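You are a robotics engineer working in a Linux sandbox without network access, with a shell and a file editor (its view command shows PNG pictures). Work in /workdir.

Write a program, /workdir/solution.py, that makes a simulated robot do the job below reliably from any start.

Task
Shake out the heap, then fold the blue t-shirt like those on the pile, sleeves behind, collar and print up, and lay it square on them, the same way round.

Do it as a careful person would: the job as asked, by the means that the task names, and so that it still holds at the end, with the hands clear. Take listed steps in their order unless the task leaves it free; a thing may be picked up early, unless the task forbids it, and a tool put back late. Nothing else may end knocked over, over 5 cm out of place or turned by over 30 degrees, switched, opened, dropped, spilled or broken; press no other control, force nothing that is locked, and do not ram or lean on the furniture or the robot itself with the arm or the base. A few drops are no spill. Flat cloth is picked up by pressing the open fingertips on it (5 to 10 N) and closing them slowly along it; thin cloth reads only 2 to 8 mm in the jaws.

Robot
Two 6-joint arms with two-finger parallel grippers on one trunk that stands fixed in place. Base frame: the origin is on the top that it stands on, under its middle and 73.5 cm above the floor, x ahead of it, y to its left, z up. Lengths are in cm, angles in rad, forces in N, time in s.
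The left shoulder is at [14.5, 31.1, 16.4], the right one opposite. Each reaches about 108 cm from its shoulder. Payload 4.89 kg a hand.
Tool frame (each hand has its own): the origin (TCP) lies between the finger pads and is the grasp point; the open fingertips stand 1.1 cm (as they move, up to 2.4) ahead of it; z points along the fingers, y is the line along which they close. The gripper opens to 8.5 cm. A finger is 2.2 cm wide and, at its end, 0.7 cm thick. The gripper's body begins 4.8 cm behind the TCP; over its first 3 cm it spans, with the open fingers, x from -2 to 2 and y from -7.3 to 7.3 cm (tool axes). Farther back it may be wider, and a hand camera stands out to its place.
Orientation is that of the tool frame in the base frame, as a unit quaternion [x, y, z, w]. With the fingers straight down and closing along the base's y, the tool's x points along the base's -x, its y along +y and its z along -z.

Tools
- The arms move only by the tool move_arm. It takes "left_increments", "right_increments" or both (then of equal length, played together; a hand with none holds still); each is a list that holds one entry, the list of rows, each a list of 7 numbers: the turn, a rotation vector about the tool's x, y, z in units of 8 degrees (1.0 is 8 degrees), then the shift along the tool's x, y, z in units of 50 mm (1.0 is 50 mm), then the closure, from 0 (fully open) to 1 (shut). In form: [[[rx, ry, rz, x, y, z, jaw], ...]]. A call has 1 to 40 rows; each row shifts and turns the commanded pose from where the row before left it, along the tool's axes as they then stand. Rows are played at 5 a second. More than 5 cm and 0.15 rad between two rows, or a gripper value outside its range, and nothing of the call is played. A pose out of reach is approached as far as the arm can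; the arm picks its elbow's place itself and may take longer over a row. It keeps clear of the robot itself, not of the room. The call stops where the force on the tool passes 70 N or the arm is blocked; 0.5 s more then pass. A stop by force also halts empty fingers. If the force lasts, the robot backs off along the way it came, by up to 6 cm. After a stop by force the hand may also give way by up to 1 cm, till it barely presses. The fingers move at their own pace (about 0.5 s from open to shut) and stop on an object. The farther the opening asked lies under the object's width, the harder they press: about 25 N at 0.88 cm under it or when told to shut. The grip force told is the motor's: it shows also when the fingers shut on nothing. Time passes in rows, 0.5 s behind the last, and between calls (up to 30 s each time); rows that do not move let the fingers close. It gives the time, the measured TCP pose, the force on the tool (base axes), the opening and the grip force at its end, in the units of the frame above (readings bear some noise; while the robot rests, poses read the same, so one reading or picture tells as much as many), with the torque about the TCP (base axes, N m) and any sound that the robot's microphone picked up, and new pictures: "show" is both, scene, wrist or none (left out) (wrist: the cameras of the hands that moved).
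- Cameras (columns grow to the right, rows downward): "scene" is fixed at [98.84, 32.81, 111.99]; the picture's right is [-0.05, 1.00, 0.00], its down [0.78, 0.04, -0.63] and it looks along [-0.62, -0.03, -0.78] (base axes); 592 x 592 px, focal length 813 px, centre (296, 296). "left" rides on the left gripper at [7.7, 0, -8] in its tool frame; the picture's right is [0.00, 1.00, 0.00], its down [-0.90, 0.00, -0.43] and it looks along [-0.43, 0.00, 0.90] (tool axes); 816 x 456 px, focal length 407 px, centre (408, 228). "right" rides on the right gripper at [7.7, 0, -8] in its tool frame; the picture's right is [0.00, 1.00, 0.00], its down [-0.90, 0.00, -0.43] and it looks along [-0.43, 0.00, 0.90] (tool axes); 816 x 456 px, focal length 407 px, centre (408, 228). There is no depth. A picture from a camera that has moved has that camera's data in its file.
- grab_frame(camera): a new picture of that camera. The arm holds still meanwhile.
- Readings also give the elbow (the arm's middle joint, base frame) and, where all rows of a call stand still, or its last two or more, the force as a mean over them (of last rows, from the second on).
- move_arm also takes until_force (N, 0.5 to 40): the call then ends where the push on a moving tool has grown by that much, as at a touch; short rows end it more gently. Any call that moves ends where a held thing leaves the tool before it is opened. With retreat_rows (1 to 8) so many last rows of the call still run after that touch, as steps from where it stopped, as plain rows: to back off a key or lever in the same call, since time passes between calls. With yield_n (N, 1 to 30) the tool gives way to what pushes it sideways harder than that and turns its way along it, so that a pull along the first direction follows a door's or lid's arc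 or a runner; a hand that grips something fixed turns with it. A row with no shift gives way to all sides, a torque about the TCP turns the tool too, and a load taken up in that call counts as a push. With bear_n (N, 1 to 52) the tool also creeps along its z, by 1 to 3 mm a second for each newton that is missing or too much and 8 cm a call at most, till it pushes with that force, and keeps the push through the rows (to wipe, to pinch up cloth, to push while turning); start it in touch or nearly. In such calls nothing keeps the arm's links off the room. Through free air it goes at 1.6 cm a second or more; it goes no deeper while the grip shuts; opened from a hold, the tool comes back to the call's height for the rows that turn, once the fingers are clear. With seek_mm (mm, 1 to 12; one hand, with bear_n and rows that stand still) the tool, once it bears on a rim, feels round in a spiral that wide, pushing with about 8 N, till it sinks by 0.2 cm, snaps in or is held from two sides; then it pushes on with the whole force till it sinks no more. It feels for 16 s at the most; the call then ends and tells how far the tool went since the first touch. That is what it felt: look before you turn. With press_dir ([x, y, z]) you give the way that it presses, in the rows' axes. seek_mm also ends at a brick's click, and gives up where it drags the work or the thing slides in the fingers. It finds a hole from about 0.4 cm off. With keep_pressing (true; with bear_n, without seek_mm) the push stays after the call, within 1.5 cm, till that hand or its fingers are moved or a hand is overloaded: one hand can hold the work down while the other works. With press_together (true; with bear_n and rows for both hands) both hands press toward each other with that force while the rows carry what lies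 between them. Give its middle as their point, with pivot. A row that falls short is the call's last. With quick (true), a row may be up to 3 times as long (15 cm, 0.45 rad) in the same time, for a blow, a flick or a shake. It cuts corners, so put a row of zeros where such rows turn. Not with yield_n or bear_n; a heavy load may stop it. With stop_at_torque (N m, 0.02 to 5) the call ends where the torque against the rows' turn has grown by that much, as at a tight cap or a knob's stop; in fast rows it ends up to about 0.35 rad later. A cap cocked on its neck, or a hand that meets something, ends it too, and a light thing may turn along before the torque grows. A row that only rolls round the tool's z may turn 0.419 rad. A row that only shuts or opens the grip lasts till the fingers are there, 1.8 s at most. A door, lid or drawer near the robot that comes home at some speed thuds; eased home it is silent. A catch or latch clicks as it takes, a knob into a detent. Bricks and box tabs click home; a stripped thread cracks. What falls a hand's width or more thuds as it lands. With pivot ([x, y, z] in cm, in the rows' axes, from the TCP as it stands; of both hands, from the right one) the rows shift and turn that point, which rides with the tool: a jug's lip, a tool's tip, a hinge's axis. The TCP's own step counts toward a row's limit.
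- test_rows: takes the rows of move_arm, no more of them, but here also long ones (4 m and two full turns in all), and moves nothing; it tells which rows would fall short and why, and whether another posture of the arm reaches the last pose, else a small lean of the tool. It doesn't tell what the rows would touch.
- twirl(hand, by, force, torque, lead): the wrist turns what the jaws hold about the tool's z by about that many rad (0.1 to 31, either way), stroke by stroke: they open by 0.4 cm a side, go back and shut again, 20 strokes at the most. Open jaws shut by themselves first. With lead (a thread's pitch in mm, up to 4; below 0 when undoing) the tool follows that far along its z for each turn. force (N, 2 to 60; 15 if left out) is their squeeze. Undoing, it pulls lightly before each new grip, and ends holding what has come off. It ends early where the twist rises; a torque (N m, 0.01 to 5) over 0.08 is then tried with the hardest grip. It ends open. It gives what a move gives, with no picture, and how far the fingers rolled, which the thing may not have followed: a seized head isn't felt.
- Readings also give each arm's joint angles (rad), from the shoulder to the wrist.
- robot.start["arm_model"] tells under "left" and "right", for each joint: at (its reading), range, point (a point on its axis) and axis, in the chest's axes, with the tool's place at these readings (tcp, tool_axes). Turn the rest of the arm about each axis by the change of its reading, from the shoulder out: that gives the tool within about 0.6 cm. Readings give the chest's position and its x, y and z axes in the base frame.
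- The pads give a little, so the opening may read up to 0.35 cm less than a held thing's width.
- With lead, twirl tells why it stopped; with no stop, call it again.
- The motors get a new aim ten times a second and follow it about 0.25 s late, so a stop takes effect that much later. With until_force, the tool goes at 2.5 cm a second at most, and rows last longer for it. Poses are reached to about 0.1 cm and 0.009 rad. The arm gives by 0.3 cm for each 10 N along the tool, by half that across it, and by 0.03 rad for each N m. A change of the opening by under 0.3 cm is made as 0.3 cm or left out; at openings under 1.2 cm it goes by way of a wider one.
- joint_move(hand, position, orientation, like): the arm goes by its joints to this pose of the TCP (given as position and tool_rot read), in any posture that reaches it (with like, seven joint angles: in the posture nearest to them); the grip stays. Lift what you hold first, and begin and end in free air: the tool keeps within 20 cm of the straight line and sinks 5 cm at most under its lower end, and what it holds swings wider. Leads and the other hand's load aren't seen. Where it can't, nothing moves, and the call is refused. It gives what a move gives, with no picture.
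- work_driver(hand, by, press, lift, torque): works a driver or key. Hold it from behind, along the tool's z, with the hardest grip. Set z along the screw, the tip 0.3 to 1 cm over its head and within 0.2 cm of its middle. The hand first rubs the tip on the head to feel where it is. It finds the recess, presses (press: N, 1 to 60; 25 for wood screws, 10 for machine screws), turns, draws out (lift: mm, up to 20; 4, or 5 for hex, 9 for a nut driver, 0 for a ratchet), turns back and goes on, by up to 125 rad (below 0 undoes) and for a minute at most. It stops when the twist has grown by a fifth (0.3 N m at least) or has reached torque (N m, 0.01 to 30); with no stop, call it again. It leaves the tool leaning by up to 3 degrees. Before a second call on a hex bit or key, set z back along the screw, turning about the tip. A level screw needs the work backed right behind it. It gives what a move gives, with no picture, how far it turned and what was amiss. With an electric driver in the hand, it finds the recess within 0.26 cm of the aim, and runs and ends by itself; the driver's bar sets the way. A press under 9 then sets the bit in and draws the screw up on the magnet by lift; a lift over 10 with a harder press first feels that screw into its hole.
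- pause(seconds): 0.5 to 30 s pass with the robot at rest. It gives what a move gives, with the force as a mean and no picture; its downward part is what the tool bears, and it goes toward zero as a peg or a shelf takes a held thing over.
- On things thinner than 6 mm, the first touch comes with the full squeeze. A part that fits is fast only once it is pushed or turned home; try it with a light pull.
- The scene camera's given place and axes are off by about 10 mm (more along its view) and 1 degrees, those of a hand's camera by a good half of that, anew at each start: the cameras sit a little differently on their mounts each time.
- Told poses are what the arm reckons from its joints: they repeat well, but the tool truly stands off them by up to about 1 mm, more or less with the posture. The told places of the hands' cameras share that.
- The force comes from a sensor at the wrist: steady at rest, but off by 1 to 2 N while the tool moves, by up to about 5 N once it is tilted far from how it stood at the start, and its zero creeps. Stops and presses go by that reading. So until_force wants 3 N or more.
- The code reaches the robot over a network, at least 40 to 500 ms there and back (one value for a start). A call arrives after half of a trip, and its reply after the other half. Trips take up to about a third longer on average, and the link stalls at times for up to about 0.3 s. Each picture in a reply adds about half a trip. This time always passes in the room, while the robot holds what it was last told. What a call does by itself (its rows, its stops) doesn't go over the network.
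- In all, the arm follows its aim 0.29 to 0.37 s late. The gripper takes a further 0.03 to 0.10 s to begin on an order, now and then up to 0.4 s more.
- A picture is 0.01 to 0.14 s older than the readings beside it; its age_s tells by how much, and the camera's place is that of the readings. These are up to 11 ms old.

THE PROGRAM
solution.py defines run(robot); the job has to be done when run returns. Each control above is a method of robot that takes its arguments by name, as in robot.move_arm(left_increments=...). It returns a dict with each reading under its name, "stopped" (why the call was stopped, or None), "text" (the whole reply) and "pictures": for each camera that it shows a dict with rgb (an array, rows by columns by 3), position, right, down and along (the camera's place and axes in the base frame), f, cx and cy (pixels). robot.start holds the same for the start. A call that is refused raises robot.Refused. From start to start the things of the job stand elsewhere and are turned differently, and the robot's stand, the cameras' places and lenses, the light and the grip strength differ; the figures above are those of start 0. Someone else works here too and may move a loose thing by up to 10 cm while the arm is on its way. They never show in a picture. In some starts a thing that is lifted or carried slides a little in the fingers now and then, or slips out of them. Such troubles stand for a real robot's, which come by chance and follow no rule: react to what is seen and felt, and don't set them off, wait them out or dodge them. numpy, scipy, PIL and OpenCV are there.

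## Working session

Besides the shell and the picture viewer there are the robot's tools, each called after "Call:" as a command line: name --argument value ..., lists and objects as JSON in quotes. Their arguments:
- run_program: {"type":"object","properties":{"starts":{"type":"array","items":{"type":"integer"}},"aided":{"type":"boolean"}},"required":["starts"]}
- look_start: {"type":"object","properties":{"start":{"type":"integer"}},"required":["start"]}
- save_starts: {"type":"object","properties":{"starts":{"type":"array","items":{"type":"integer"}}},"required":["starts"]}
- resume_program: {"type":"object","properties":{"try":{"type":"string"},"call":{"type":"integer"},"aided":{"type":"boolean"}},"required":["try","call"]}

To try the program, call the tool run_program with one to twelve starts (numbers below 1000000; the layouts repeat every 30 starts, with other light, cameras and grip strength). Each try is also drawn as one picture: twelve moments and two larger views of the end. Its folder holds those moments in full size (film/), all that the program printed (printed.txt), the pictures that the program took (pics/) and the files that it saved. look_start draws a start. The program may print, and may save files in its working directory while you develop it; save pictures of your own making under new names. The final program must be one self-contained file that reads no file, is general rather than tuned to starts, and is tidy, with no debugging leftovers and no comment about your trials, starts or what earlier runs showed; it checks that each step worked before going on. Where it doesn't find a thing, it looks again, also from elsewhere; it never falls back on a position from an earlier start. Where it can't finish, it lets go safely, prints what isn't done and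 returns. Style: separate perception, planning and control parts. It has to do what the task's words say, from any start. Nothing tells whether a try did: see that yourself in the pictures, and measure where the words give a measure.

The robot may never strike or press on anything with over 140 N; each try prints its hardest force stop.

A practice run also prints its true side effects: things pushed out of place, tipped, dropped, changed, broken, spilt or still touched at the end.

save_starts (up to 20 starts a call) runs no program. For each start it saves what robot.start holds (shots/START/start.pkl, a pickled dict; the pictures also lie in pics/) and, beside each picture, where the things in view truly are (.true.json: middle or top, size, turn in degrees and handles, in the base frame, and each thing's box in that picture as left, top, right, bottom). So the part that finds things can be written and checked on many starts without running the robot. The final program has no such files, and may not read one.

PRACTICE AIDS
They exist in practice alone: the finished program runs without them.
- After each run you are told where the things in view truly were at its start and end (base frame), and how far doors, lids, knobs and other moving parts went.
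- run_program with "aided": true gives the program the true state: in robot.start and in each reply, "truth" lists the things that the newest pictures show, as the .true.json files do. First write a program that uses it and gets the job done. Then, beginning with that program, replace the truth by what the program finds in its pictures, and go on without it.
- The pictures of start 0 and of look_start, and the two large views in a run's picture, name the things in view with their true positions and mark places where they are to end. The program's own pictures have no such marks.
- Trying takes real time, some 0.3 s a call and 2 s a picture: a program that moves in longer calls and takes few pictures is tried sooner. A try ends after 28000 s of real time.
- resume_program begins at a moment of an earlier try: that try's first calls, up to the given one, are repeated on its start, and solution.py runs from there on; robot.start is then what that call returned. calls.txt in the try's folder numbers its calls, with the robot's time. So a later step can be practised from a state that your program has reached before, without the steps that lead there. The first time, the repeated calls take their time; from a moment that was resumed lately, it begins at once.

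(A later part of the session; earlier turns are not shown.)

View /tmp/m.png

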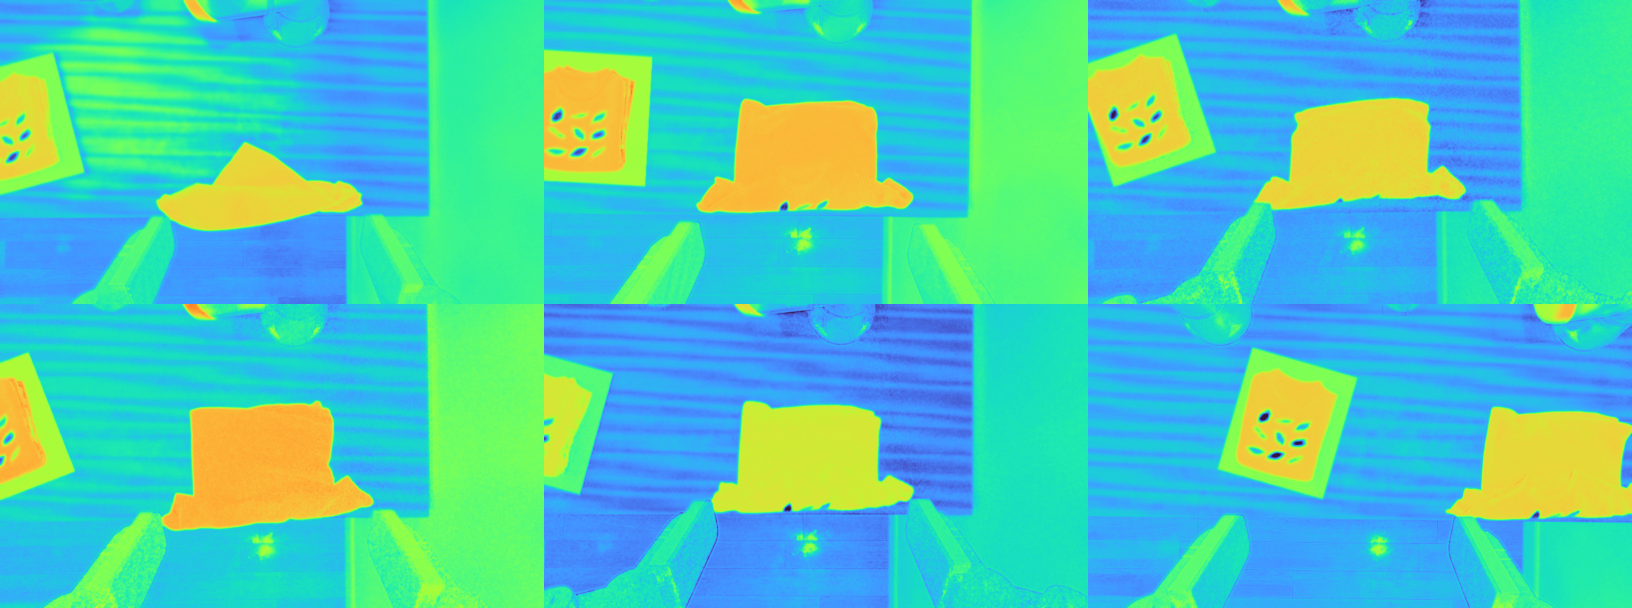

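```bash
cd /workdir/dev; cat > p0_head.py <<'EOF'
"""Shake out a heaped t-shirt, fold it like those on the pile and lay it on them.

Lengths are in cm and angles in rad, in the robot's base frame.
"""
from dataclasses import dataclass, replace

import cv2
import numpy as np
from scipy import ndimage
from scipy.optimize import least_squares, minimize
from scipy.spatial.transform import Rotation

HANDS = ("left", "right")
DEG = np.pi / 180
UP = np.array([0.0, 0.0, 1.0])


class Setback(Exception):
    """A step did not work; the job may still be done another way."""


class NoWay(Setback):
    """The arms cannot get there."""


def unit(v):
    v = np.asarray(v, float)
    return v / (np.linalg.norm(v, axis=-1, keepdims=True) + 1e-12)


def wrap(angle):
    return (angle + np.pi) % (2 * np.pi) - np.pi


def heading(v):
    return float(np.arctan2(v[1], v[0]))


def direction(angle):
    return np.array([np.cos(angle), np.sin(angle)])


def across(v):
    """The flat vector v turned a quarter to the left."""
    return np.array([-v[1], v[0]])


def at(xy, z):
    return np.array([xy[0], xy[1], z], float)


def other(hand):
    return "left" if hand == "right" else "right"

EOF
cat > p2_arm.py <<'EOF'

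# ======================================================================================
# Planning: arm poses and paths
# ======================================================================================

FINGERTIP = 2.3                      # from the TCP to the ends of the shut fingers
FULL_OPENING = 8.5
FINGERS_DOWN = Rotation.from_quat([0, 1, 0, 0])
BASES = {"left": np.array([6.0, 42.0]), "right": np.array([6.0, -42.0])}
SHOULDER_Z, UPPER_ARM, FOREARM, SIDESTEP, WRIST, HAND = 16.4, 42.5, 39.2, 13.4, 10.0, 24.2
JOINT_LOW = np.array([-2.85, -1.55, 0.30, -1.05, 0.30, -2.95])
JOINT_HIGH = np.array([2.85, 1.85, 2.78, 4.65, 2.85, 2.95])
BALL_RADII = np.array([7, 6, 6.3, 6.6, 6.6, 5, 5, 5, 6.6, 6.6, 6.6, 4.2, 4.2, 4.2,
                       4.7, 4.7, 4.7, 4.7, 4.7, 4.3, 3.2, 3.2, 2.6, 1.8])
INNER_BALLS, SHOULDER_BALLS, LINK_BALLS, HAND_BALLS = slice(0, 9), slice(0, 8), slice(5, 19), slice(17, 24)
MAST = np.array([[4.0 - 0.2 * z, 0.0, z] for z in range(4, 100, 8)])


@dataclass
class Pose:
    """Where the fingertips are, how the hand is turned and leaned, and its opening."""
    point: np.ndarray
    yaw: float                       # the jaws close along direction(yaw + 90 degrees)
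    lean: np.ndarray = None          # flat vector: the way the fingers point, times the angle
    opening: float = None

    def rotation(self):
        tilt = Rotation.from_rotvec([self.lean[1], -self.lean[0], 0])
        return tilt * Rotation.from_rotvec([0, 0, self.yaw]) * FINGERS_DOWN

    def tcp(self):
        return self.point - self.rotation().apply([0, 0, FINGERTIP])

    def shifted(self, shift):
        return replace(self, point=self.point + shift)

    @staticmethod
    def of_tool(hand, tcp, rotation, opening=None):
        fingers = rotation.apply(UP)
        lean = unit(fingers[:2]) * np.arccos(np.clip(-fingers[2], -1, 1))
        upright = Rotation.from_rotvec([-lean[1], lean[0], 0]) * rotation
        point = tcp + FINGERTIP * fingers
        yaw = heading(-upright.apply([1, 0, 0]))
        middle = neutral_yaw(hand, tcp - HAND * fingers)
        return Pose(point, middle + wrap(yaw - middle), lean, opening)


def neutral_yaw(hand, point):
    """The yaw that leaves the last joint in the middle of its range."""
    out = point[:2] - BASES[hand]
    offset = np.arcsin(min(1.0, SIDESTEP / np.linalg.norm(out)))
    return heading(out) + (offset if hand == "left" else -offset)


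def postures(hand, poses):
    """Joint angles for these poses (elbow up), and balls that cover the arm in each."""
    mirror = np.array([1, 1 if hand == "right" else -1, 1.0])
    leans = np.array([p.lean for p in poses])
    tilt = Rotation.from_rotvec(np.column_stack([leans[:, 1], -leans[:, 0], 0 * leans[:, 0]]))
    axes = (tilt * Rotation.from_rotvec([[0, 0, p.yaw] for p in poses]) * FINGERS_DOWN).as_matrix()
    x, y, z = (axes[:, :, k] * mirror for k in range(3))
    root = at(BASES["right"], SHOULDER_Z)
    tcp = np.array([p.point for p in poses]) * mirror - FINGERTIP * z - root
    wrist = tcp - HAND * z
    radius = np.hypot(wrist[:, 0], wrist[:, 1])
    pan = np.arctan2(wrist[:, 1], wrist[:, 0]) - np.arcsin(np.minimum(1, SIDESTEP / radius))
    out = np.column_stack([np.cos(pan), np.sin(pan), 0 * pan])
    side = np.cross(UP, out)
    link = unit(np.cross(z, side))
    end = wrist - WRIST * link
    ahead = (end * out).sum(1)
    cosine = (ahead ** 2 + end[:, 2] ** 2 - UPPER_ARM ** 2 - FOREARM ** 2) / (2 * UPPER_ARM * FOREARM)
    bend = np.arccos(np.clip(cosine, -1, 1))
    lift = np.arctan2(ahead, end[:, 2]) - np.arctan2(FOREARM * np.sin(bend), UPPER_ARM + FOREARM * np.cos(bend))
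    joints = np.column_stack([
        np.where(radius > SIDESTEP + 3, pan, np.inf), lift, bend,
        lift + bend - np.arctan2(-link[:, 2], (link * out).sum(1)),
        np.arccos(np.clip((z * side).sum(1), -1, 1)),
        np.arctan2((np.cross(x, link) * z).sum(1), -(link * x).sum(1))])
    elbow = UPPER_ARM * (np.sin(lift)[:, None] * out + np.cos(lift)[:, None] * UP)
    fore = end - SIDESTEP * side
    zero = 0 * side
    balls = [zero - 13 * UP, zero - 6 * UP, zero, 10 * side, 15.5 * side]
    balls += [SIDESTEP * side + k * elbow for k in (0.25, 0.5, 0.75)]
    balls += [elbow + k * side for k in (15.5, 8, -1)]
    balls += [elbow + k * (fore - elbow) for k in (0.25, 0.5, 0.75)]
    balls += [fore - side, fore + 6 * side, end, wrist - z, wrist + 6 * z, tcp - 12 * z,
              tcp - 6 * z + 3.5 * y, tcp - 6 * z - 3.5 * y, tcp + 8.3 * x - 9 * z, tcp - z]
    return joints, (np.stack(balls, 1) + root) * mirror


def gap_between(balls, radii, others, other_radii):
    distance = np.linalg.norm(balls[:, :, None] - others[..., None, :, :], axis=-1)
    return (distance - radii[:, None] - other_radii).min(axis=(1, 2))


class Planner:
    """Finds hand poses and paths that keep the arms off the walls and each other."""

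    def __init__(self, room):
        self.room = room

    def clearance(self, hand, poses, partner=None):
        """The least room (cm) that the arm has in each pose; negative where it has none."""
        joints, balls = postures(hand, poses)
        moving = balls[:, 3:]
        gaps = [np.minimum(joints - JOINT_LOW, JOINT_HIGH - joints).min(1) * 20,
                (moving[..., 0] - BALL_RADII[3:]).min(1) - self.room.back,
                self.room.left - (moving[..., 1] + BALL_RADII[3:]).max(1),
                (balls[:, LINK_BALLS, 2] - BALL_RADII[LINK_BALLS]).min(1) - 8,
                (balls[:, 19:23, 2] - BALL_RADII[19:23]).min(1) + 1,
                gap_between(balls[:, HAND_BALLS], BALL_RADII[HAND_BALLS],
                            balls[:, INNER_BALLS], BALL_RADII[INNER_BALLS]) - 0.5,
                gap_between(moving, BALL_RADII[3:], MAST, np.full(len(MAST), 5.0))]
        if partner is not None:
            gaps.append(gap_between(balls, BALL_RADII, postures(other(hand), partner)[1], BALL_RADII) - 1.5)
        return np.min(gaps, axis=0)

    def best_of(self, hand, options, costs, partner=None):
        room = self.clearance(hand, options, None if partner is None else [partner])
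        costs = np.asarray(costs) + 0.12 * np.clip(4 - room, 0, None) ** 2
        costs[room < 0.3] = np.inf
        best = int(np.argmin(costs))
        if not np.isfinite(costs[best]):
            raise NoWay(f"the {hand} hand cannot reach {np.round(options[0].point)}")
        return options[best], float(costs[best])

    def settle(self, hand, pose, partner=None):
        """The pose with its lean filled in: as upright as the arm's reach allows."""
        if pose.lean is not None:
            return pose
        outward = unit(pose.point[:2] - BASES[hand])
        leans = [(a * outward + b * across(outward)) * DEG for a in range(-40, 81, 5) for b in (0, -15, 15)]
        costs = [np.linalg.norm(lean) + abs(lean @ across(outward)) for lean in leans]
        return self.best_of(hand, [replace(pose, lean=lean) for lean in leans], costs, partner)[0]

    def settle_all(self, goals, now):
        """Settles the goals of one or both hands; a hand without a goal stays where it is."""
        if len(goals) == 1:
            return {h: self.settle(h, g, now[other(h)]) for h, g in goals.items()}
        for first in HANDS[::-1]:
            pose = self.settle(first, goals[first])
            try:
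                return {first: pose, other(first): self.settle(other(first), goals[other(first)], pose)}
            except NoWay:
                continue
        raise NoWay("the hands are in each other's way")

    def is_clear(self, paths, now):
        for hand, path in paths.items():
            partner = paths.get(other(hand), [now[other(hand)]])
            start = self.clearance(hand, [now[hand]], [now[other(hand)]])[0]
            if self.clearance(hand, path, partner).min() < min(-0.7, start - 0.5):
                return False
        return True

    def leg(self, now, goals, step, turn, swing=False, depth=2):
        """Rows of poses from now to the goals: straight, or swung round the arms' bases."""
        goals = self.settle_all(goals, now)
        count = 1
        for hand, goal in goals.items():
            probe = [blend(hand, now[hand], goal, k / 8, swing) for k in range(9)]
            for a, b in zip(probe, probe[1:]):
                count = max(count, 8 * np.linalg.norm(b.tcp() - a.tcp()) / step,
                            8 * (a.rotation().inv() * b.rotation()).magnitude() / turn)
        count = int(np.ceil(count - 1e-6))
        paths = {h: [blend(h, now[h], g, k / count, swing) for k in range(1, count + 1)] for h, g in goals.items()}
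        if self.is_clear(paths, now):
            return paths
        if depth == 0:
            raise NoWay("no clear path")
        halfway = {h: replace(blend(h, now[h], g, 0.5, swing), lean=None) for h, g in goals.items()}
        first = self.leg(now, halfway, step, turn, swing, depth - 1)
        second = self.leg({**now, **{h: p[-1] for h, p in first.items()}}, goals, step, turn, swing, depth - 1)
        return {h: first[h] + second[h] for h in goals}

    def route(self, now, stops, step, turn, swing=False):
        """Rows of poses through a list of goals."""
        now = dict(now)
        paths = {h: [] for h in HANDS if any(h in stop for stop in stops)}
        for stop in stops:
            for hand, path in self.leg(now, {h: stop.get(h, now[h]) for h in paths}, step, turn, swing).items():
                paths[hand] += path
                now[hand] = path[-1]
        return paths

    def pinch_pose(self, hand, point, closing, opening, slack, partner=None):
        """A pose to pinch at point with both fingertips level, closing within slack of an angle."""
        options, costs = [], []
        middle = neutral_yaw(hand, point)
        for off in np.arange(-6, 7) * 15 * DEG:
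            if abs(off) <= slack + 1e-6:
                for flip in (0, np.pi):
                    yaw = middle + wrap(closing - np.pi / 2 + off + flip - middle)
                    for lean in np.arange(-40, 41, 10) * DEG:
                        options.append(Pose(point, yaw, lean * direction(yaw), opening))
                        costs.append(1.5 * abs(off) + 1.5 * abs(lean) + 0.15 * abs(yaw - middle))
        return self.best_of(hand, options, costs, partner)


def blend(hand, a, b, share, swing=False):
    """The pose that share of the way from a to b."""
    point = a.point + share * (b.point - a.point)
    if swing:
        start, end = a.point[:2] - BASES[hand], b.point[:2] - BASES[hand]
        radius = np.linalg.norm(start) * (1 - share) + np.linalg.norm(end) * share
        point = at(BASES[hand] + radius * direction(heading(start) + share * wrap(heading(end) - heading(start))),
                   point[2])
    return Pose(point, a.yaw + share * (b.yaw - a.yaw), a.lean + share * (b.lean - a.lean),
                a.opening if b.opening is None else b.opening)


def camera_pose(hand, eye, target, yaw):
    """The pose that puts the hand's camera at eye, looking at target."""
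    along = unit(np.asarray(target, float) - eye)
    right = unit(np.cross(along, at(-direction(yaw), 0)))
    axes = np.column_stack([right, np.cross(along, right), along]) @ CAMERA_AXES.T
    rotation = Rotation.from_matrix(axes)
    return Pose.of_tool(hand, np.asarray(eye, float) - rotation.apply(CAMERA_PLACE), rotation, FULL_OPENING)

EOF
cat > p4_ctl.py <<'EOF'

# ======================================================================================
# Control: moving the hands
# ======================================================================================

CAREFUL = dict(step=4.6, turn=0.14)
BRISK = dict(step=8.0, turn=0.30)
HOVER = 13.0                         # fingertips pass over cloth and pile at this height
PRESS = 7.0                          # N, for pinching flat cloth


class Hands:
    """Plays planned paths on the robot and keeps track of what the hands do."""

    def __init__(self, robot, planner):
        self.robot, self.planner, self.readings = robot, planner, robot.start
        self.opening = {h: 0.0 if robot.start[f"{h}_width"] < 2 else robot.start[f"{h}_width"] for h in HANDS}

    def tool(self, hand):
        return np.array(self.readings[f"{hand}_position"], float), Rotation.from_quat(self.readings[f"{hand}_tool_rot"])

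    def pose(self, hand):
        return Pose.of_tool(hand, *self.tool(hand), self.opening[hand])

    def poses(self):
        return {h: self.pose(h) for h in HANDS}

    def holds(self, hand):
        return self.opening[hand] == 0 and self.readings[f"{hand}_width"] > 0.07

    def rows(self, hand, path):
        place, rotation = self.tool(hand)
        rows = []
        for pose in path:
            turn = (rotation.inv() * pose.rotation()).as_rotvec() / (8 * DEG)
            shift = rotation.inv().apply(pose.tcp() - place) / 5
            closure = np.clip(1 - pose.opening / FULL_OPENING, 0, 1)
            rows.append([float(v) for v in (*turn, *shift, closure)])
            place, rotation = pose.tcp(), pose.rotation()
        return rows

    def play(self, paths, rest=0, exact=True, **options):
        """Plays rows of poses; unless the call is meant to end early, it has to arrive."""
        paths = {h: path + path[-1:] * rest for h, path in paths.items()}
        count = len(next(iter(paths.values())))
        for start in range(0, count, 38):
            part = {h: path[start:start + 38] for h, path in paths.items()}
            rows = {h: self.rows(h, path) for h, path in part.items()}
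            longest = np.abs([[np.linalg.norm(r[:3]) * 8 * DEG / 0.15, np.linalg.norm(r[3:6])]
                              for hand_rows in rows.values() for r in hand_rows]).max()
            extra = {"quick": True} if longest > 0.995 else {}
            try:
                self.readings = self.robot.move_arm(**{f"{h}_increments": [r] for h, r in rows.items()},
                                                    **options, **extra)
            except self.robot.Refused as refusal:
                raise NoWay(str(refusal))
            for hand, path in part.items():
                self.opening[hand] = path[-1].opening
            if exact:
                for hand, path in part.items():
                    if np.linalg.norm(self.tool(hand)[0] - path[-1].tcp()) > 1.5:
                        raise Setback(f"the {hand} hand fell short ({self.readings['stopped']})")

    def move(self, *stops, pace=CAREFUL, swing=False, **options):
        self.play(self.planner.route(self.poses(), stops, swing=swing, **pace), **options)

    def travel(self, goals, rest=0):
        """Takes empty hands up, across and down to their goals, together or in turn."""
        now = self.poses()
        goals = self.planner.settle_all(goals, now)
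        raised = {h: now[h].shifted(UP * max(0, HOVER - now[h].point[2])) for h in goals}
        over = {h: g.shifted(UP * max(0, HOVER - g.point[2])) for h, g in goals.items()}
        plans = [[over]] + [[{h: over[h]} for h in order if h in goals] for order in (HANDS, HANDS[::-1])]
        plans += [[{h: resting_pose(h, now[h].opening) for h in goals}, over]]
        for plan in plans:
            stops = [raised] if any(now[h].point[2] < HOVER - 1 for h in goals) else []
            stops += plan + ([goals] if any(g.point[2] < HOVER for g in goals.values()) else [])
            try:
                paths = self.planner.route(now, stops, swing=True, **BRISK)
            except NoWay:
                continue
            return self.play(paths, rest)
        raise NoWay("no clear way for the hands")

    def untwist(self, hand):
        """Brings a wrist that stands the other way round into the usual posture."""
        if self.readings[f"{hand}_joint angles"][5] > 0:
            return
        pose = resting_pose(hand, self.opening[hand])
        joints = [float(v) for v in postures(hand, [pose])[0][0]]
        self.readings = self.robot.joint_move(hand=hand, position=[float(v) for v in pose.tcp()],
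                                              orientation=[float(v) for v in pose.rotation().as_quat()],
                                              like=joints[:2] + [0.0] + joints[2:])

    def pinch(self, grips):
        """Presses the open fingertips on the cloth and shuts them slowly along it."""
        self.travel({h: g.shifted(UP * 4) for h, g in grips.items()})
        self.move({h: g.shifted(UP * 0.5) for h, g in grips.items()}, pace=dict(step=2.0, turn=0.14), exact=False)
        paths = {h: [replace(self.pose(h), opening=w) for w in [g.opening] * 3 + list(np.linspace(g.opening, 0, 5)[1:])]
                 for h, g in grips.items()}
        self.play(paths, exact=False, bear_n=PRESS)

    def let_go(self, hands, opening=3.0):
        self.play({h: [replace(self.pose(h), opening=opening)] * 2 for h in hands}, exact=False)


def resting_pose(hand, opening=FULL_OPENING):
    """High over the table in front of the hand's own base."""
    return Pose(np.array([44.0, 32.0 if hand == "left" else -32.0, 38.0]), 0.0, np.zeros(2), opening)

EOF
cat > p1_see.py <<'EOF'

# ======================================================================================
# Perception
# ======================================================================================

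CAMERA_PLACE = np.array([7.7, 0.0, -8.0])                                           # in the tool frame
CAMERA_AXES = np.array([[0, 1, 0], [-0.9027, 0, -0.4302], [-0.4302, 0, 0.9027]]).T  # right, down, along


@dataclass
class Room:
    """The table's front edge and the walls behind and left of the robot."""
    front: float
    left: float
    back: float

EOF
cat > dbg.py <<'EOF'

# ---------------- dev only ----------------
import time, pickle
T0 = time.time(); LOG = []
def log(*a):
    LOG.append(' '.join(str(x) for x in a)); open('log.txt', 'w').write('\n'.join(LOG) + '\n')
def truth(r):
    return [t for t in r.get('truth') or [] if t['name'] == 'blue t-shirt'][0]
class Spy:
    def __init__(s, robot): s.r = robot; s.start = robot.start; s.Refused = robot.Refused; s.n = 0; s.last = robot.start
    def __getattr__(s, name):
        def call(**kw):
            s.n += 1
            try: r = getattr(s.r, name)(**kw)
            except s.Refused as e:
                log(f'#{s.n} {name} REFUSED {e}'); raise
            s.last = r
            n = max([len(v[0]) for k, v in kw.items() if k.endswith('increments')] or [0])
            t = f"#{s.n} {name} {n} {[k for k in kw if not k.endswith('increments')]} t={r.get('time_s')} wall={time.time()-T0:.0f}"
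            for h in HANDS:
                if h + '_position' in r: t += f" | {np.round(r[h+'_position'],1).tolist()} F{r[h+'_wrist_force']} w{r[h+'_width']} g{r[h+'_finger_force']}"
            if r['stopped']: t += ' STOP ' + r['stopped'][:110]
            for k in r:
                if 'short' in k: t += f' SHORT {k}: {r[k]}'
            for x in r.get('truth') or []:
                if x['name'] == 'blue t-shirt': t += f"\n      own {x['own_corners']} neck {x['neck']} open {x['lies_open']} top {x['top_z']}"
            log(t)
            return r
        return call
EOF
tail -n 3 base0.py >/dev/null; grep -A2 '^LAYOUTS' base0.py >> dbg.py
cat > build.sh <<'EOF'
#!/bin/bash
cd /workdir/dev; cat p0_head.py p1_see.py p2_arm.py $(ls p3_*.py 2>/dev/null) p4_ctl.py $(ls p5_*.py 2>/dev/null) > lib.py; cat lib.py "$@" > ../solution.py
EOF
chmod +x build.sh; ./build.sh; python3 - <<'EOF'
from lib import *
np.set_printoptions(precision=2, suppress=True)
P=Planner(Room(52.5,74,-28))
p=Pose.of_tool('left',np.array([38,38,55.]),Rotation.from_quat([-0.001, 0.975, -0.003, -0.221])); print(p, postures('left',[p])[0])
p=Pose.of_tool('right',np.array([55.38,9.11,26.55]),FINGERS_DOWN); print(p, postures('right',[p])[0])
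for h in HANDS:
  for z in (0,20,45):
    print(h,z, 'y=-10..70')
    for x in (14,18,22,26,30,40,50,58):
        s=''
        for y in range(-10,71,4):
            try: q=P.settle(h,Pose(np.array([x,y,z],float),0.0)); s+='%4d'%round((q.lean@unit(q.point[:2]-BASES[h]))/DEG)
            except NoWay: s+='   .'
        print(x,s)
EOF
```

```text
Pose(point=array([37.01, 37.99, 52.92]), yaw=np.float64(0.0020512813320075485), lean=array([-0.45, -0.01]), opening=None) [[-0.23 -0.02  0.99  0.53  1.66 -0.21]]
Pose(point=array([55.38,  9.11, 24.25]), yaw=np.float64(-2.220446049250313e-16), lean=array([0., 0.]), opening=None) [[0.61 0.51 1.13 1.64 1.57 0.61]]
left 0 y=-10..70
14  -10 -20 -35 -35  10   0  -5 -15 -20 -30 -35 -40   . -40 -40 -40 -35 -25 -15  -5   .
18    0  -5 -20   0  10   0  -5 -10 -20 -25 -30 -40 -40 -40 -40 -35 -30 -20 -15   0   .
22    0   0   0   0   0   0   0 -10 -15 -20 -25 -30 -35 -35 -35 -30 -25 -20 -10   0   .
26    0   0   0   0   0   0   0  -5 -10 -15 -20 -20 -25 -25 -25 -20 -20 -15 -10   0  15
30    0   0   0   0   0   0   0   0  -5 -10 -10 -15 -15 -15 -15 -15 -10 -10  -5   5  20
40    0   0   0   0   0   0   0   0   0   0   0   0   0   0   0   0   0   0   0  20  30
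50    0   0   0   0   0   0   0   0   0   0   0   0   0   0   0   0   0   0   5  25  35
58    0   0   0   0   0   0   0   0   0   0   0   0   0   0   0   0   0   0  10   5  35
left 20 y=-10..70
14    0  -5 -25   0  10   0 -10 -20 -25 -35 -40 -35 -40 -40 -40 -30 -10   0   0  15  30
18    0   0   0   0   0   0  -5 -15 -20 -30 -35 -35 -35 -30 -35 -25 -20   0   0  15  30
22    0   0   0   0   0   0  -5 -10 -15 -20 -25 -25 -25 -20 -25 -20 -10  -5   0  15  35
26    0   0   0   0   0   0   0  -5 -10 -15 -15 -15 -15 -15 -20 -15  -5   0   0  15  40
30    0   0   0   0   0   0   0   0   0  -5  -5 -10 -10  -5 -10  -5   0   0   0  20  35
40    0   0   0   0   0   0   0   0   0   0   0   0   0   0   0   0   0   0   0  20  40
50    0   0   0   0   0   0   0   0   0   0   0   0   0   0   0   0   0   0   5  25  50
58    0   0   0   0   0   0   0   0   0   0   0   0   0   0   0   0   0   0  10   5  50
left 45 y=-10..70
14    0   0   0   0   0   0  -5 -10 -20 -25 -35 -35 -35 -35 -20 -15  -5   0   0  15  30
18    0   0   0   0   0   0   0 -10 -15 -20 -25 -20 -20 -25 -15  -5   0   0   0  15  35
22    0   0   0   0   0   0   0  -5 -10 -10 -10 -15 -10 -15 -10   0   0   0   0  15  30
26    0   0   0   0   0   0   0   0   0   0  -5  -5   0 -10  -5   0   0   0   0  20  40
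30    0   0   0   0   0   0   0   0   0   0   0   0   0   0   0   0   0   0   0  20  50
40    0   0   0   0   0   0   0   0   0   0   0   0   0   0   0   0   0   0   0  20  45
50    0   0   0   0   0   0   0   0   0   0   0   0   0   0   0   0   0   0   5  25  50
58   10   5   0   0   0   0   0   0   0   0   0   0   0   0   0   0   0   0  10   5  50
right 0 y=-10..70
14    0  10 -35 -35 -20 -10   0   0   0  10  15  25   .   .   .   .   .   .   .   .   .
18    0  10   0 -20  -5   0   0   0   0   5  15  25  30  40   .   .   .   .   .   .   .
22    0   0   0   0   0   0   0   0   0   5  15  20  30  35  35   .   .   .   .   .   .
26    0   0   0   0   0   0   0   0   0   0  15  10  10  25  35  40   .   .   .   .   .
30    0   0   0   0   0   0   0   0   0   0   5   0   5   0  10  25  35  35   .   .   .
40    0   0   0   0   0   0   0   0   0   0   0   0   0   5  15  20  30  40   .   .   .
50    0   0   0   0   0   0   0   0   0   0   0   0   5  15  20  30  40   .   .   .   .
58    0   0   0   0   0   0   0   0   0   0   0   5  15  20  30  40   .   .   .   .   .
right 20 y=-10..70
14    0  10   0 -25  -5   0   0   0   0   0   0   5  15  30  40   .   .   .   .   .   .
18    0   0   0   0   0   0   0   0   0   0   0   5  15  30  40  45   .   .   .   .   .
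22    0   0   0   0   0   0   0   0   0   0   0   5  15  30  40  45   .   .   .   .   .
26    0   0   0   0   0   0   0   0   0   0   0   5  15  30  35  45  45   .   .   .   .
30    0   0   0   0   0   0   0   0   0   0   0   5  15  30  20  30  45  40  80   .   .
40    0   0   0   0   0   0   0   0   0   0   0   0   5  15  25  40  35  50  70   .   .
50    0   0   0   0   0   0   0   0   0   0   0  10  15  20  30  40  50  70   .   .   .
58    0   0   0   0   0   0   0   0   0   5  10  15  25  30  40  50  70   .   .   .   .
right 45 y=-10..70
14    0   0   0   0   0   0   0   0   0   0  10  15  25  30  40  55  65   .   .   .   .
18    0   0   0   0   0   0   0   0   0   5  10  15  25  30  40  55  65   .   .   .   .
22    0   0   0   0   0   0   0   0   0   5  10  15  25  30  40  55  65   .   .   .   .
26    0   0   0   0   0   0   0   0   0   5  10  20  25  30  40  55  65  65   .   .   .
30    0   0   0   0   0   0   0   0   0  10  15  20  25  35  45  60  55  70   .   .   .
40    0   0   0   0   0   0   0   5  10  15  20  25  30  40  45  55  65  80   .   .   .
50    0   0   0   0   0   0   5  10  15  20  25  35  40  45  55  65  80   .   .   .   .
58    0   0   0   0   5  10  15  20  25  30  35  40  45  55  65  80   .   .   .   .   .
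```

```bash
cd /workdir && ls -la . dev && cat dev/build.sh && cat dev/p0_head.py dev/p1_see.py dev/p2_arm.py
```

```text
.:
total 52
drwxr-xr-x  7 agent agent  4096 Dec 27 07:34 .
drwxr-xr-x 22 root  root   4096 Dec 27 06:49 ..
drwxr-xr-x  2 agent agent  4096 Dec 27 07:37 dev
drwxr-xr-x  2 agent agent  4096 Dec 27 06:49 pics
drwxr-xr-x 24 agent agent  4096 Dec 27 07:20 runs
drwxr-xr-x 32 agent agent  4096 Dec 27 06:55 shots
-rw-r--r--  1 agent agent 18705 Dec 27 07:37 solution.py
drwxr-xr-x  3 agent agent  4096 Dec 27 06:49 start0

dev:
total 84
drwxr-xr-x 2 agent agent  4096 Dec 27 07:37 .
drwxr-xr-x 7 agent agent  4096 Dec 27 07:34 ..
-rw-r--r-- 1 agent agent  8079 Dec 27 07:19 base0.py
-rwxr-xr-x 1 agent agent   169 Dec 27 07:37 build.sh
-rw-r--r-- 1 agent agent  1291 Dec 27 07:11 cam.py
-rw-r--r-- 1 agent agent  2271 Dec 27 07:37 dbg.py
-rw-r--r-- 1 agent agent 18705 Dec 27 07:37 lib.py
-rwxr-xr-x 1 agent agent   680 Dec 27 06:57 mont.py
-rwxr-xr-x 1 agent agent   673 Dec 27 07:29 om.py
-rw-r--r-- 1 agent agent  1139 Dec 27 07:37 p0_head.py
-rw-r--r-- 1 agent agent   554 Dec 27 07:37 p1_see.py
-rw-r--r-- 1 agent agent 11358 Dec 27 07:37 p2_arm.py
-rw-r--r-- 1 agent agent  5654 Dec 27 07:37 p4_ctl.py
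#!/bin/bash
cd /workdir/dev; cat p0_head.py p1_see.py p2_arm.py $(ls p3_*.py 2>/dev/null) p4_ctl.py $(ls p5_*.py 2>/dev/null) > lib.py; cat lib.py "$@" > ../solution.py
"""Shake out a heaped t-shirt, fold it like those on the pile and lay it on them.

Lengths are in cm and angles in rad, in the robot's base frame.
"""
from dataclasses import dataclass, replace

import cv2
import numpy as np
from scipy import ndimage
from scipy.optimize import least_squares, minimize
from scipy.spatial.transform import Rotation

HANDS = ("left", "right")
DEG = np.pi / 180
UP = np.array([0.0, 0.0, 1.0])


class Setback(Exception):
    """A step did not work; the job may still be done another way."""


class NoWay(Setback):
    """The arms cannot get there."""


def unit(v):
    v = np.asarray(v, float)
    return v / (np.linalg.norm(v, axis=-1, keepdims=True) + 1e-12)


def wrap(angle):
    return (angle + np.pi) % (2 * np.pi) - np.pi


def heading(v):
    return float(np.arctan2(v[1], v[0]))


def direction(angle):
    return np.array([np.cos(angle), np.sin(angle)])


def across(v):
    """The flat vector v turned a quarter to the left."""
    return np.array([-v[1], v[0]])


def at(xy, z):
    return np.array([xy[0], xy[1], z], float)


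def other(hand):
    return "left" if hand == "right" else "right"


# ======================================================================================
# Perception
# ======================================================================================

CAMERA_PLACE = np.array([7.7, 0.0, -8.0])                                           # in the tool frame
CAMERA_AXES = np.array([[0, 1, 0], [-0.9027, 0, -0.4302], [-0.4302, 0, 0.9027]]).T  # right, down, along


@dataclass
class Room:
    """The table's front edge and the walls behind and left of the robot."""
    front: float
    left: float
    back: float


# ======================================================================================
# Planning: arm poses and paths
# ======================================================================================

FINGERTIP = 2.3                      # from the TCP to the ends of the shut fingers
FULL_OPENING = 8.5
FINGERS_DOWN = Rotation.from_quat([0, 1, 0, 0])
BASES = {"left": np.array([6.0, 42.0]), "right": np.array([6.0, -42.0])}
SHOULDER_Z, UPPER_ARM, FOREARM, SIDESTEP, WRIST, HAND = 16.4, 42.5, 39.2, 13.4, 10.0, 24.2
JOINT_LOW = np.array([-2.85, -1.55, 0.30, -1.05, 0.30, -2.95])
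JOINT_HIGH = np.array([2.85, 1.85, 2.78, 4.65, 2.85, 2.95])
BALL_RADII = np.array([7, 6, 6.3, 6.6, 6.6, 5, 5, 5, 6.6, 6.6, 6.6, 4.2, 4.2, 4.2,
                       4.7, 4.7, 4.7, 4.7, 4.7, 4.3, 3.2, 3.2, 2.6, 1.8])
INNER_BALLS, SHOULDER_BALLS, LINK_BALLS, HAND_BALLS = slice(0, 9), slice(0, 8), slice(5, 19), slice(17, 24)
MAST = np.array([[4.0 - 0.2 * z, 0.0, z] for z in range(4, 100, 8)])


@dataclass
class Pose:
    """Where the fingertips are, how the hand is turned and leaned, and its opening."""
    point: np.ndarray
    yaw: float                       # the jaws close along direction(yaw + 90 degrees)
    lean: np.ndarray = None          # flat vector: the way the fingers point, times the angle
    opening: float = None

    def rotation(self):
        tilt = Rotation.from_rotvec([self.lean[1], -self.lean[0], 0])
        return tilt * Rotation.from_rotvec([0, 0, self.yaw]) * FINGERS_DOWN

    def tcp(self):
        return self.point - self.rotation().apply([0, 0, FINGERTIP])

    def shifted(self, shift):
        return replace(self, point=self.point + shift)

    @staticmethod
    def of_tool(hand, tcp, rotation, opening=None):
        fingers = rotation.apply(UP)
        lean = unit(fingers[:2]) * np.arccos(np.clip(-fingers[2], -1, 1))
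        upright = Rotation.from_rotvec([-lean[1], lean[0], 0]) * rotation
        point = tcp + FINGERTIP * fingers
        yaw = heading(-upright.apply([1, 0, 0]))
        middle = neutral_yaw(hand, tcp - HAND * fingers)
        return Pose(point, middle + wrap(yaw - middle), lean, opening)


def neutral_yaw(hand, point):
    """The yaw that leaves the last joint in the middle of its range."""
    out = point[:2] - BASES[hand]
    offset = np.arcsin(min(1.0, SIDESTEP / np.linalg.norm(out)))
    return heading(out) + (offset if hand == "left" else -offset)


def postures(hand, poses):
    """Joint angles for these poses (elbow up), and balls that cover the arm in each."""
    mirror = np.array([1, 1 if hand == "right" else -1, 1.0])
    leans = np.array([p.lean for p in poses])
    tilt = Rotation.from_rotvec(np.column_stack([leans[:, 1], -leans[:, 0], 0 * leans[:, 0]]))
    axes = (tilt * Rotation.from_rotvec([[0, 0, p.yaw] for p in poses]) * FINGERS_DOWN).as_matrix()
    x, y, z = (axes[:, :, k] * mirror for k in range(3))
    root = at(BASES["right"], SHOULDER_Z)
    tcp = np.array([p.point for p in poses]) * mirror - FINGERTIP * z - root
    wrist = tcp - HAND * z
    radius = np.hypot(wrist[:, 0], wrist[:, 1])
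    pan = np.arctan2(wrist[:, 1], wrist[:, 0]) - np.arcsin(np.minimum(1, SIDESTEP / radius))
    out = np.column_stack([np.cos(pan), np.sin(pan), 0 * pan])
    side = np.cross(UP, out)
    link = unit(np.cross(z, side))
    end = wrist - WRIST * link
    ahead = (end * out).sum(1)
    cosine = (ahead ** 2 + end[:, 2] ** 2 - UPPER_ARM ** 2 - FOREARM ** 2) / (2 * UPPER_ARM * FOREARM)
    bend = np.arccos(np.clip(cosine, -1, 1))
    lift = np.arctan2(ahead, end[:, 2]) - np.arctan2(FOREARM * np.sin(bend), UPPER_ARM + FOREARM * np.cos(bend))
    joints = np.column_stack([
        np.where(radius > SIDESTEP + 3, pan, np.inf), lift, bend,
        lift + bend - np.arctan2(-link[:, 2], (link * out).sum(1)),
        np.arccos(np.clip((z * side).sum(1), -1, 1)),
        np.arctan2((np.cross(x, link) * z).sum(1), -(link * x).sum(1))])
    elbow = UPPER_ARM * (np.sin(lift)[:, None] * out + np.cos(lift)[:, None] * UP)
    fore = end - SIDESTEP * side
    zero = 0 * side
    balls = [zero - 13 * UP, zero - 6 * UP, zero, 10 * side, 15.5 * side]
    balls += [SIDESTEP * side + k * elbow for k in (0.25, 0.5, 0.75)]
    balls += [elbow + k * side for k in (15.5, 8, -1)]
    balls += [elbow + k * (fore - elbow) for k in (0.25, 0.5, 0.75)]
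    balls += [fore - side, fore + 6 * side, end, wrist - z, wrist + 6 * z, tcp - 12 * z,
              tcp - 6 * z + 3.5 * y, tcp - 6 * z - 3.5 * y, tcp + 8.3 * x - 9 * z, tcp - z]
    return joints, (np.stack(balls, 1) + root) * mirror


def gap_between(balls, radii, others, other_radii):
    distance = np.linalg.norm(balls[:, :, None] - others[..., None, :, :], axis=-1)
    return (distance - radii[:, None] - other_radii).min(axis=(1, 2))


class Planner:
    """Finds hand poses and paths that keep the arms off the walls and each other."""

    def __init__(self, room):
        self.room = room

    def clearance(self, hand, poses, partner=None):
        """The least room (cm) that the arm has in each pose; negative where it has none."""
        joints, balls = postures(hand, poses)
        moving = balls[:, 3:]
        gaps = [np.minimum(joints - JOINT_LOW, JOINT_HIGH - joints).min(1) * 20,
                (moving[..., 0] - BALL_RADII[3:]).min(1) - self.room.back,
                self.room.left - (moving[..., 1] + BALL_RADII[3:]).max(1),
                (balls[:, LINK_BALLS, 2] - BALL_RADII[LINK_BALLS]).min(1) - 8,
                (balls[:, 19:23, 2] - BALL_RADII[19:23]).min(1) + 1,
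                gap_between(balls[:, HAND_BALLS], BALL_RADII[HAND_BALLS],
                            balls[:, INNER_BALLS], BALL_RADII[INNER_BALLS]) - 0.5,
                gap_between(moving, BALL_RADII[3:], MAST, np.full(len(MAST), 5.0))]
        if partner is not None:
            gaps.append(gap_between(balls, BALL_RADII, postures(other(hand), partner)[1], BALL_RADII) - 1.5)
        return np.min(gaps, axis=0)

    def best_of(self, hand, options, costs, partner=None):
        room = self.clearance(hand, options, None if partner is None else [partner])
        costs = np.asarray(costs) + 0.12 * np.clip(4 - room, 0, None) ** 2
        costs[room < 0.3] = np.inf
        best = int(np.argmin(costs))
        if not np.isfinite(costs[best]):
            raise NoWay(f"the {hand} hand cannot reach {np.round(options[0].point)}")
        return options[best], float(costs[best])

    def settle(self, hand, pose, partner=None):
        """The pose with its lean filled in: as upright as the arm's reach allows."""
        if pose.lean is not None:
            return pose
        outward = unit(pose.point[:2] - BASES[hand])
        leans = [(a * outward + b * across(outward)) * DEG for a in range(-40, 81, 5) for b in (0, -15, 15)]
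        costs = [np.linalg.norm(lean) + abs(lean @ across(outward)) for lean in leans]
        return self.best_of(hand, [replace(pose, lean=lean) for lean in leans], costs, partner)[0]

    def settle_all(self, goals, now):
        """Settles the goals of one or both hands; a hand without a goal stays where it is."""
        if len(goals) == 1:
            return {h: self.settle(h, g, now[other(h)]) for h, g in goals.items()}
        for first in HANDS[::-1]:
            pose = self.settle(first, goals[first])
            try:
                return {first: pose, other(first): self.settle(other(first), goals[other(first)], pose)}
            except NoWay:
                continue
        raise NoWay("the hands are in each other's way")

    def is_clear(self, paths, now):
        for hand, path in paths.items():
            partner = paths.get(other(hand), [now[other(hand)]])
            start = self.clearance(hand, [now[hand]], [now[other(hand)]])[0]
            if self.clearance(hand, path, partner).min() < min(-0.7, start - 0.5):
                return False
        return True

    def leg(self, now, goals, step, turn, swing=False, depth=2):
        """Rows of poses from now to the goals: straight, or swung round the arms' bases."""
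        goals = self.settle_all(goals, now)
        count = 1
        for hand, goal in goals.items():
            probe = [blend(hand, now[hand], goal, k / 8, swing) for k in range(9)]
            for a, b in zip(probe, probe[1:]):
                count = max(count, 8 * np.linalg.norm(b.tcp() - a.tcp()) / step,
                            8 * (a.rotation().inv() * b.rotation()).magnitude() / turn)
        count = int(np.ceil(count - 1e-6))
        paths = {h: [blend(h, now[h], g, k / count, swing) for k in range(1, count + 1)] for h, g in goals.items()}
        if self.is_clear(paths, now):
            return paths
        if depth == 0:
            raise NoWay("no clear path")
        halfway = {h: replace(blend(h, now[h], g, 0.5, swing), lean=None) for h, g in goals.items()}
        first = self.leg(now, halfway, step, turn, swing, depth - 1)
        second = self.leg({**now, **{h: p[-1] for h, p in first.items()}}, goals, step, turn, swing, depth - 1)
        return {h: first[h] + second[h] for h in goals}

    def route(self, now, stops, step, turn, swing=False):
        """Rows of poses through a list of goals."""
        now = dict(now)
        paths = {h: [] for h in HANDS if any(h in stop for stop in stops)}
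        for stop in stops:
            for hand, path in self.leg(now, {h: stop.get(h, now[h]) for h in paths}, step, turn, swing).items():
                paths[hand] += path
                now[hand] = path[-1]
        return paths

    def pinch_pose(self, hand, point, closing, opening, slack, partner=None):
        """A pose to pinch at point with both fingertips level, closing within slack of an angle."""
        options, costs = [], []
        middle = neutral_yaw(hand, point)
        for off in np.arange(-6, 7) * 15 * DEG:
            if abs(off) <= slack + 1e-6:
                for flip in (0, np.pi):
                    yaw = middle + wrap(closing - np.pi / 2 + off + flip - middle)
                    for lean in np.arange(-40, 41, 10) * DEG:
                        options.append(Pose(point, yaw, lean * direction(yaw), opening))
                        costs.append(1.5 * abs(off) + 1.5 * abs(lean) + 0.15 * abs(yaw - middle))
        return self.best_of(hand, options, costs, partner)


def blend(hand, a, b, share, swing=False):
    """The pose that share of the way from a to b."""
    point = a.point + share * (b.point - a.point)
    if swing:
        start, end = a.point[:2] - BASES[hand], b.point[:2] - BASES[hand]
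        radius = np.linalg.norm(start) * (1 - share) + np.linalg.norm(end) * share
        point = at(BASES[hand] + radius * direction(heading(start) + share * wrap(heading(end) - heading(start))),
                   point[2])
    return Pose(point, a.yaw + share * (b.yaw - a.yaw), a.lean + share * (b.lean - a.lean),
                a.opening if b.opening is None else b.opening)


def camera_pose(hand, eye, target, yaw):
    """The pose that puts the hand's camera at eye, looking at target."""
    along = unit(np.asarray(target, float) - eye)
    right = unit(np.cross(along, at(-direction(yaw), 0)))
    axes = np.column_stack([right, np.cross(along, right), along]) @ CAMERA_AXES.T
    rotation = Rotation.from_matrix(axes)
    return Pose.of_tool(hand, np.asarray(eye, float) - rotation.apply(CAMERA_PLACE), rotation, FULL_OPENING)
```

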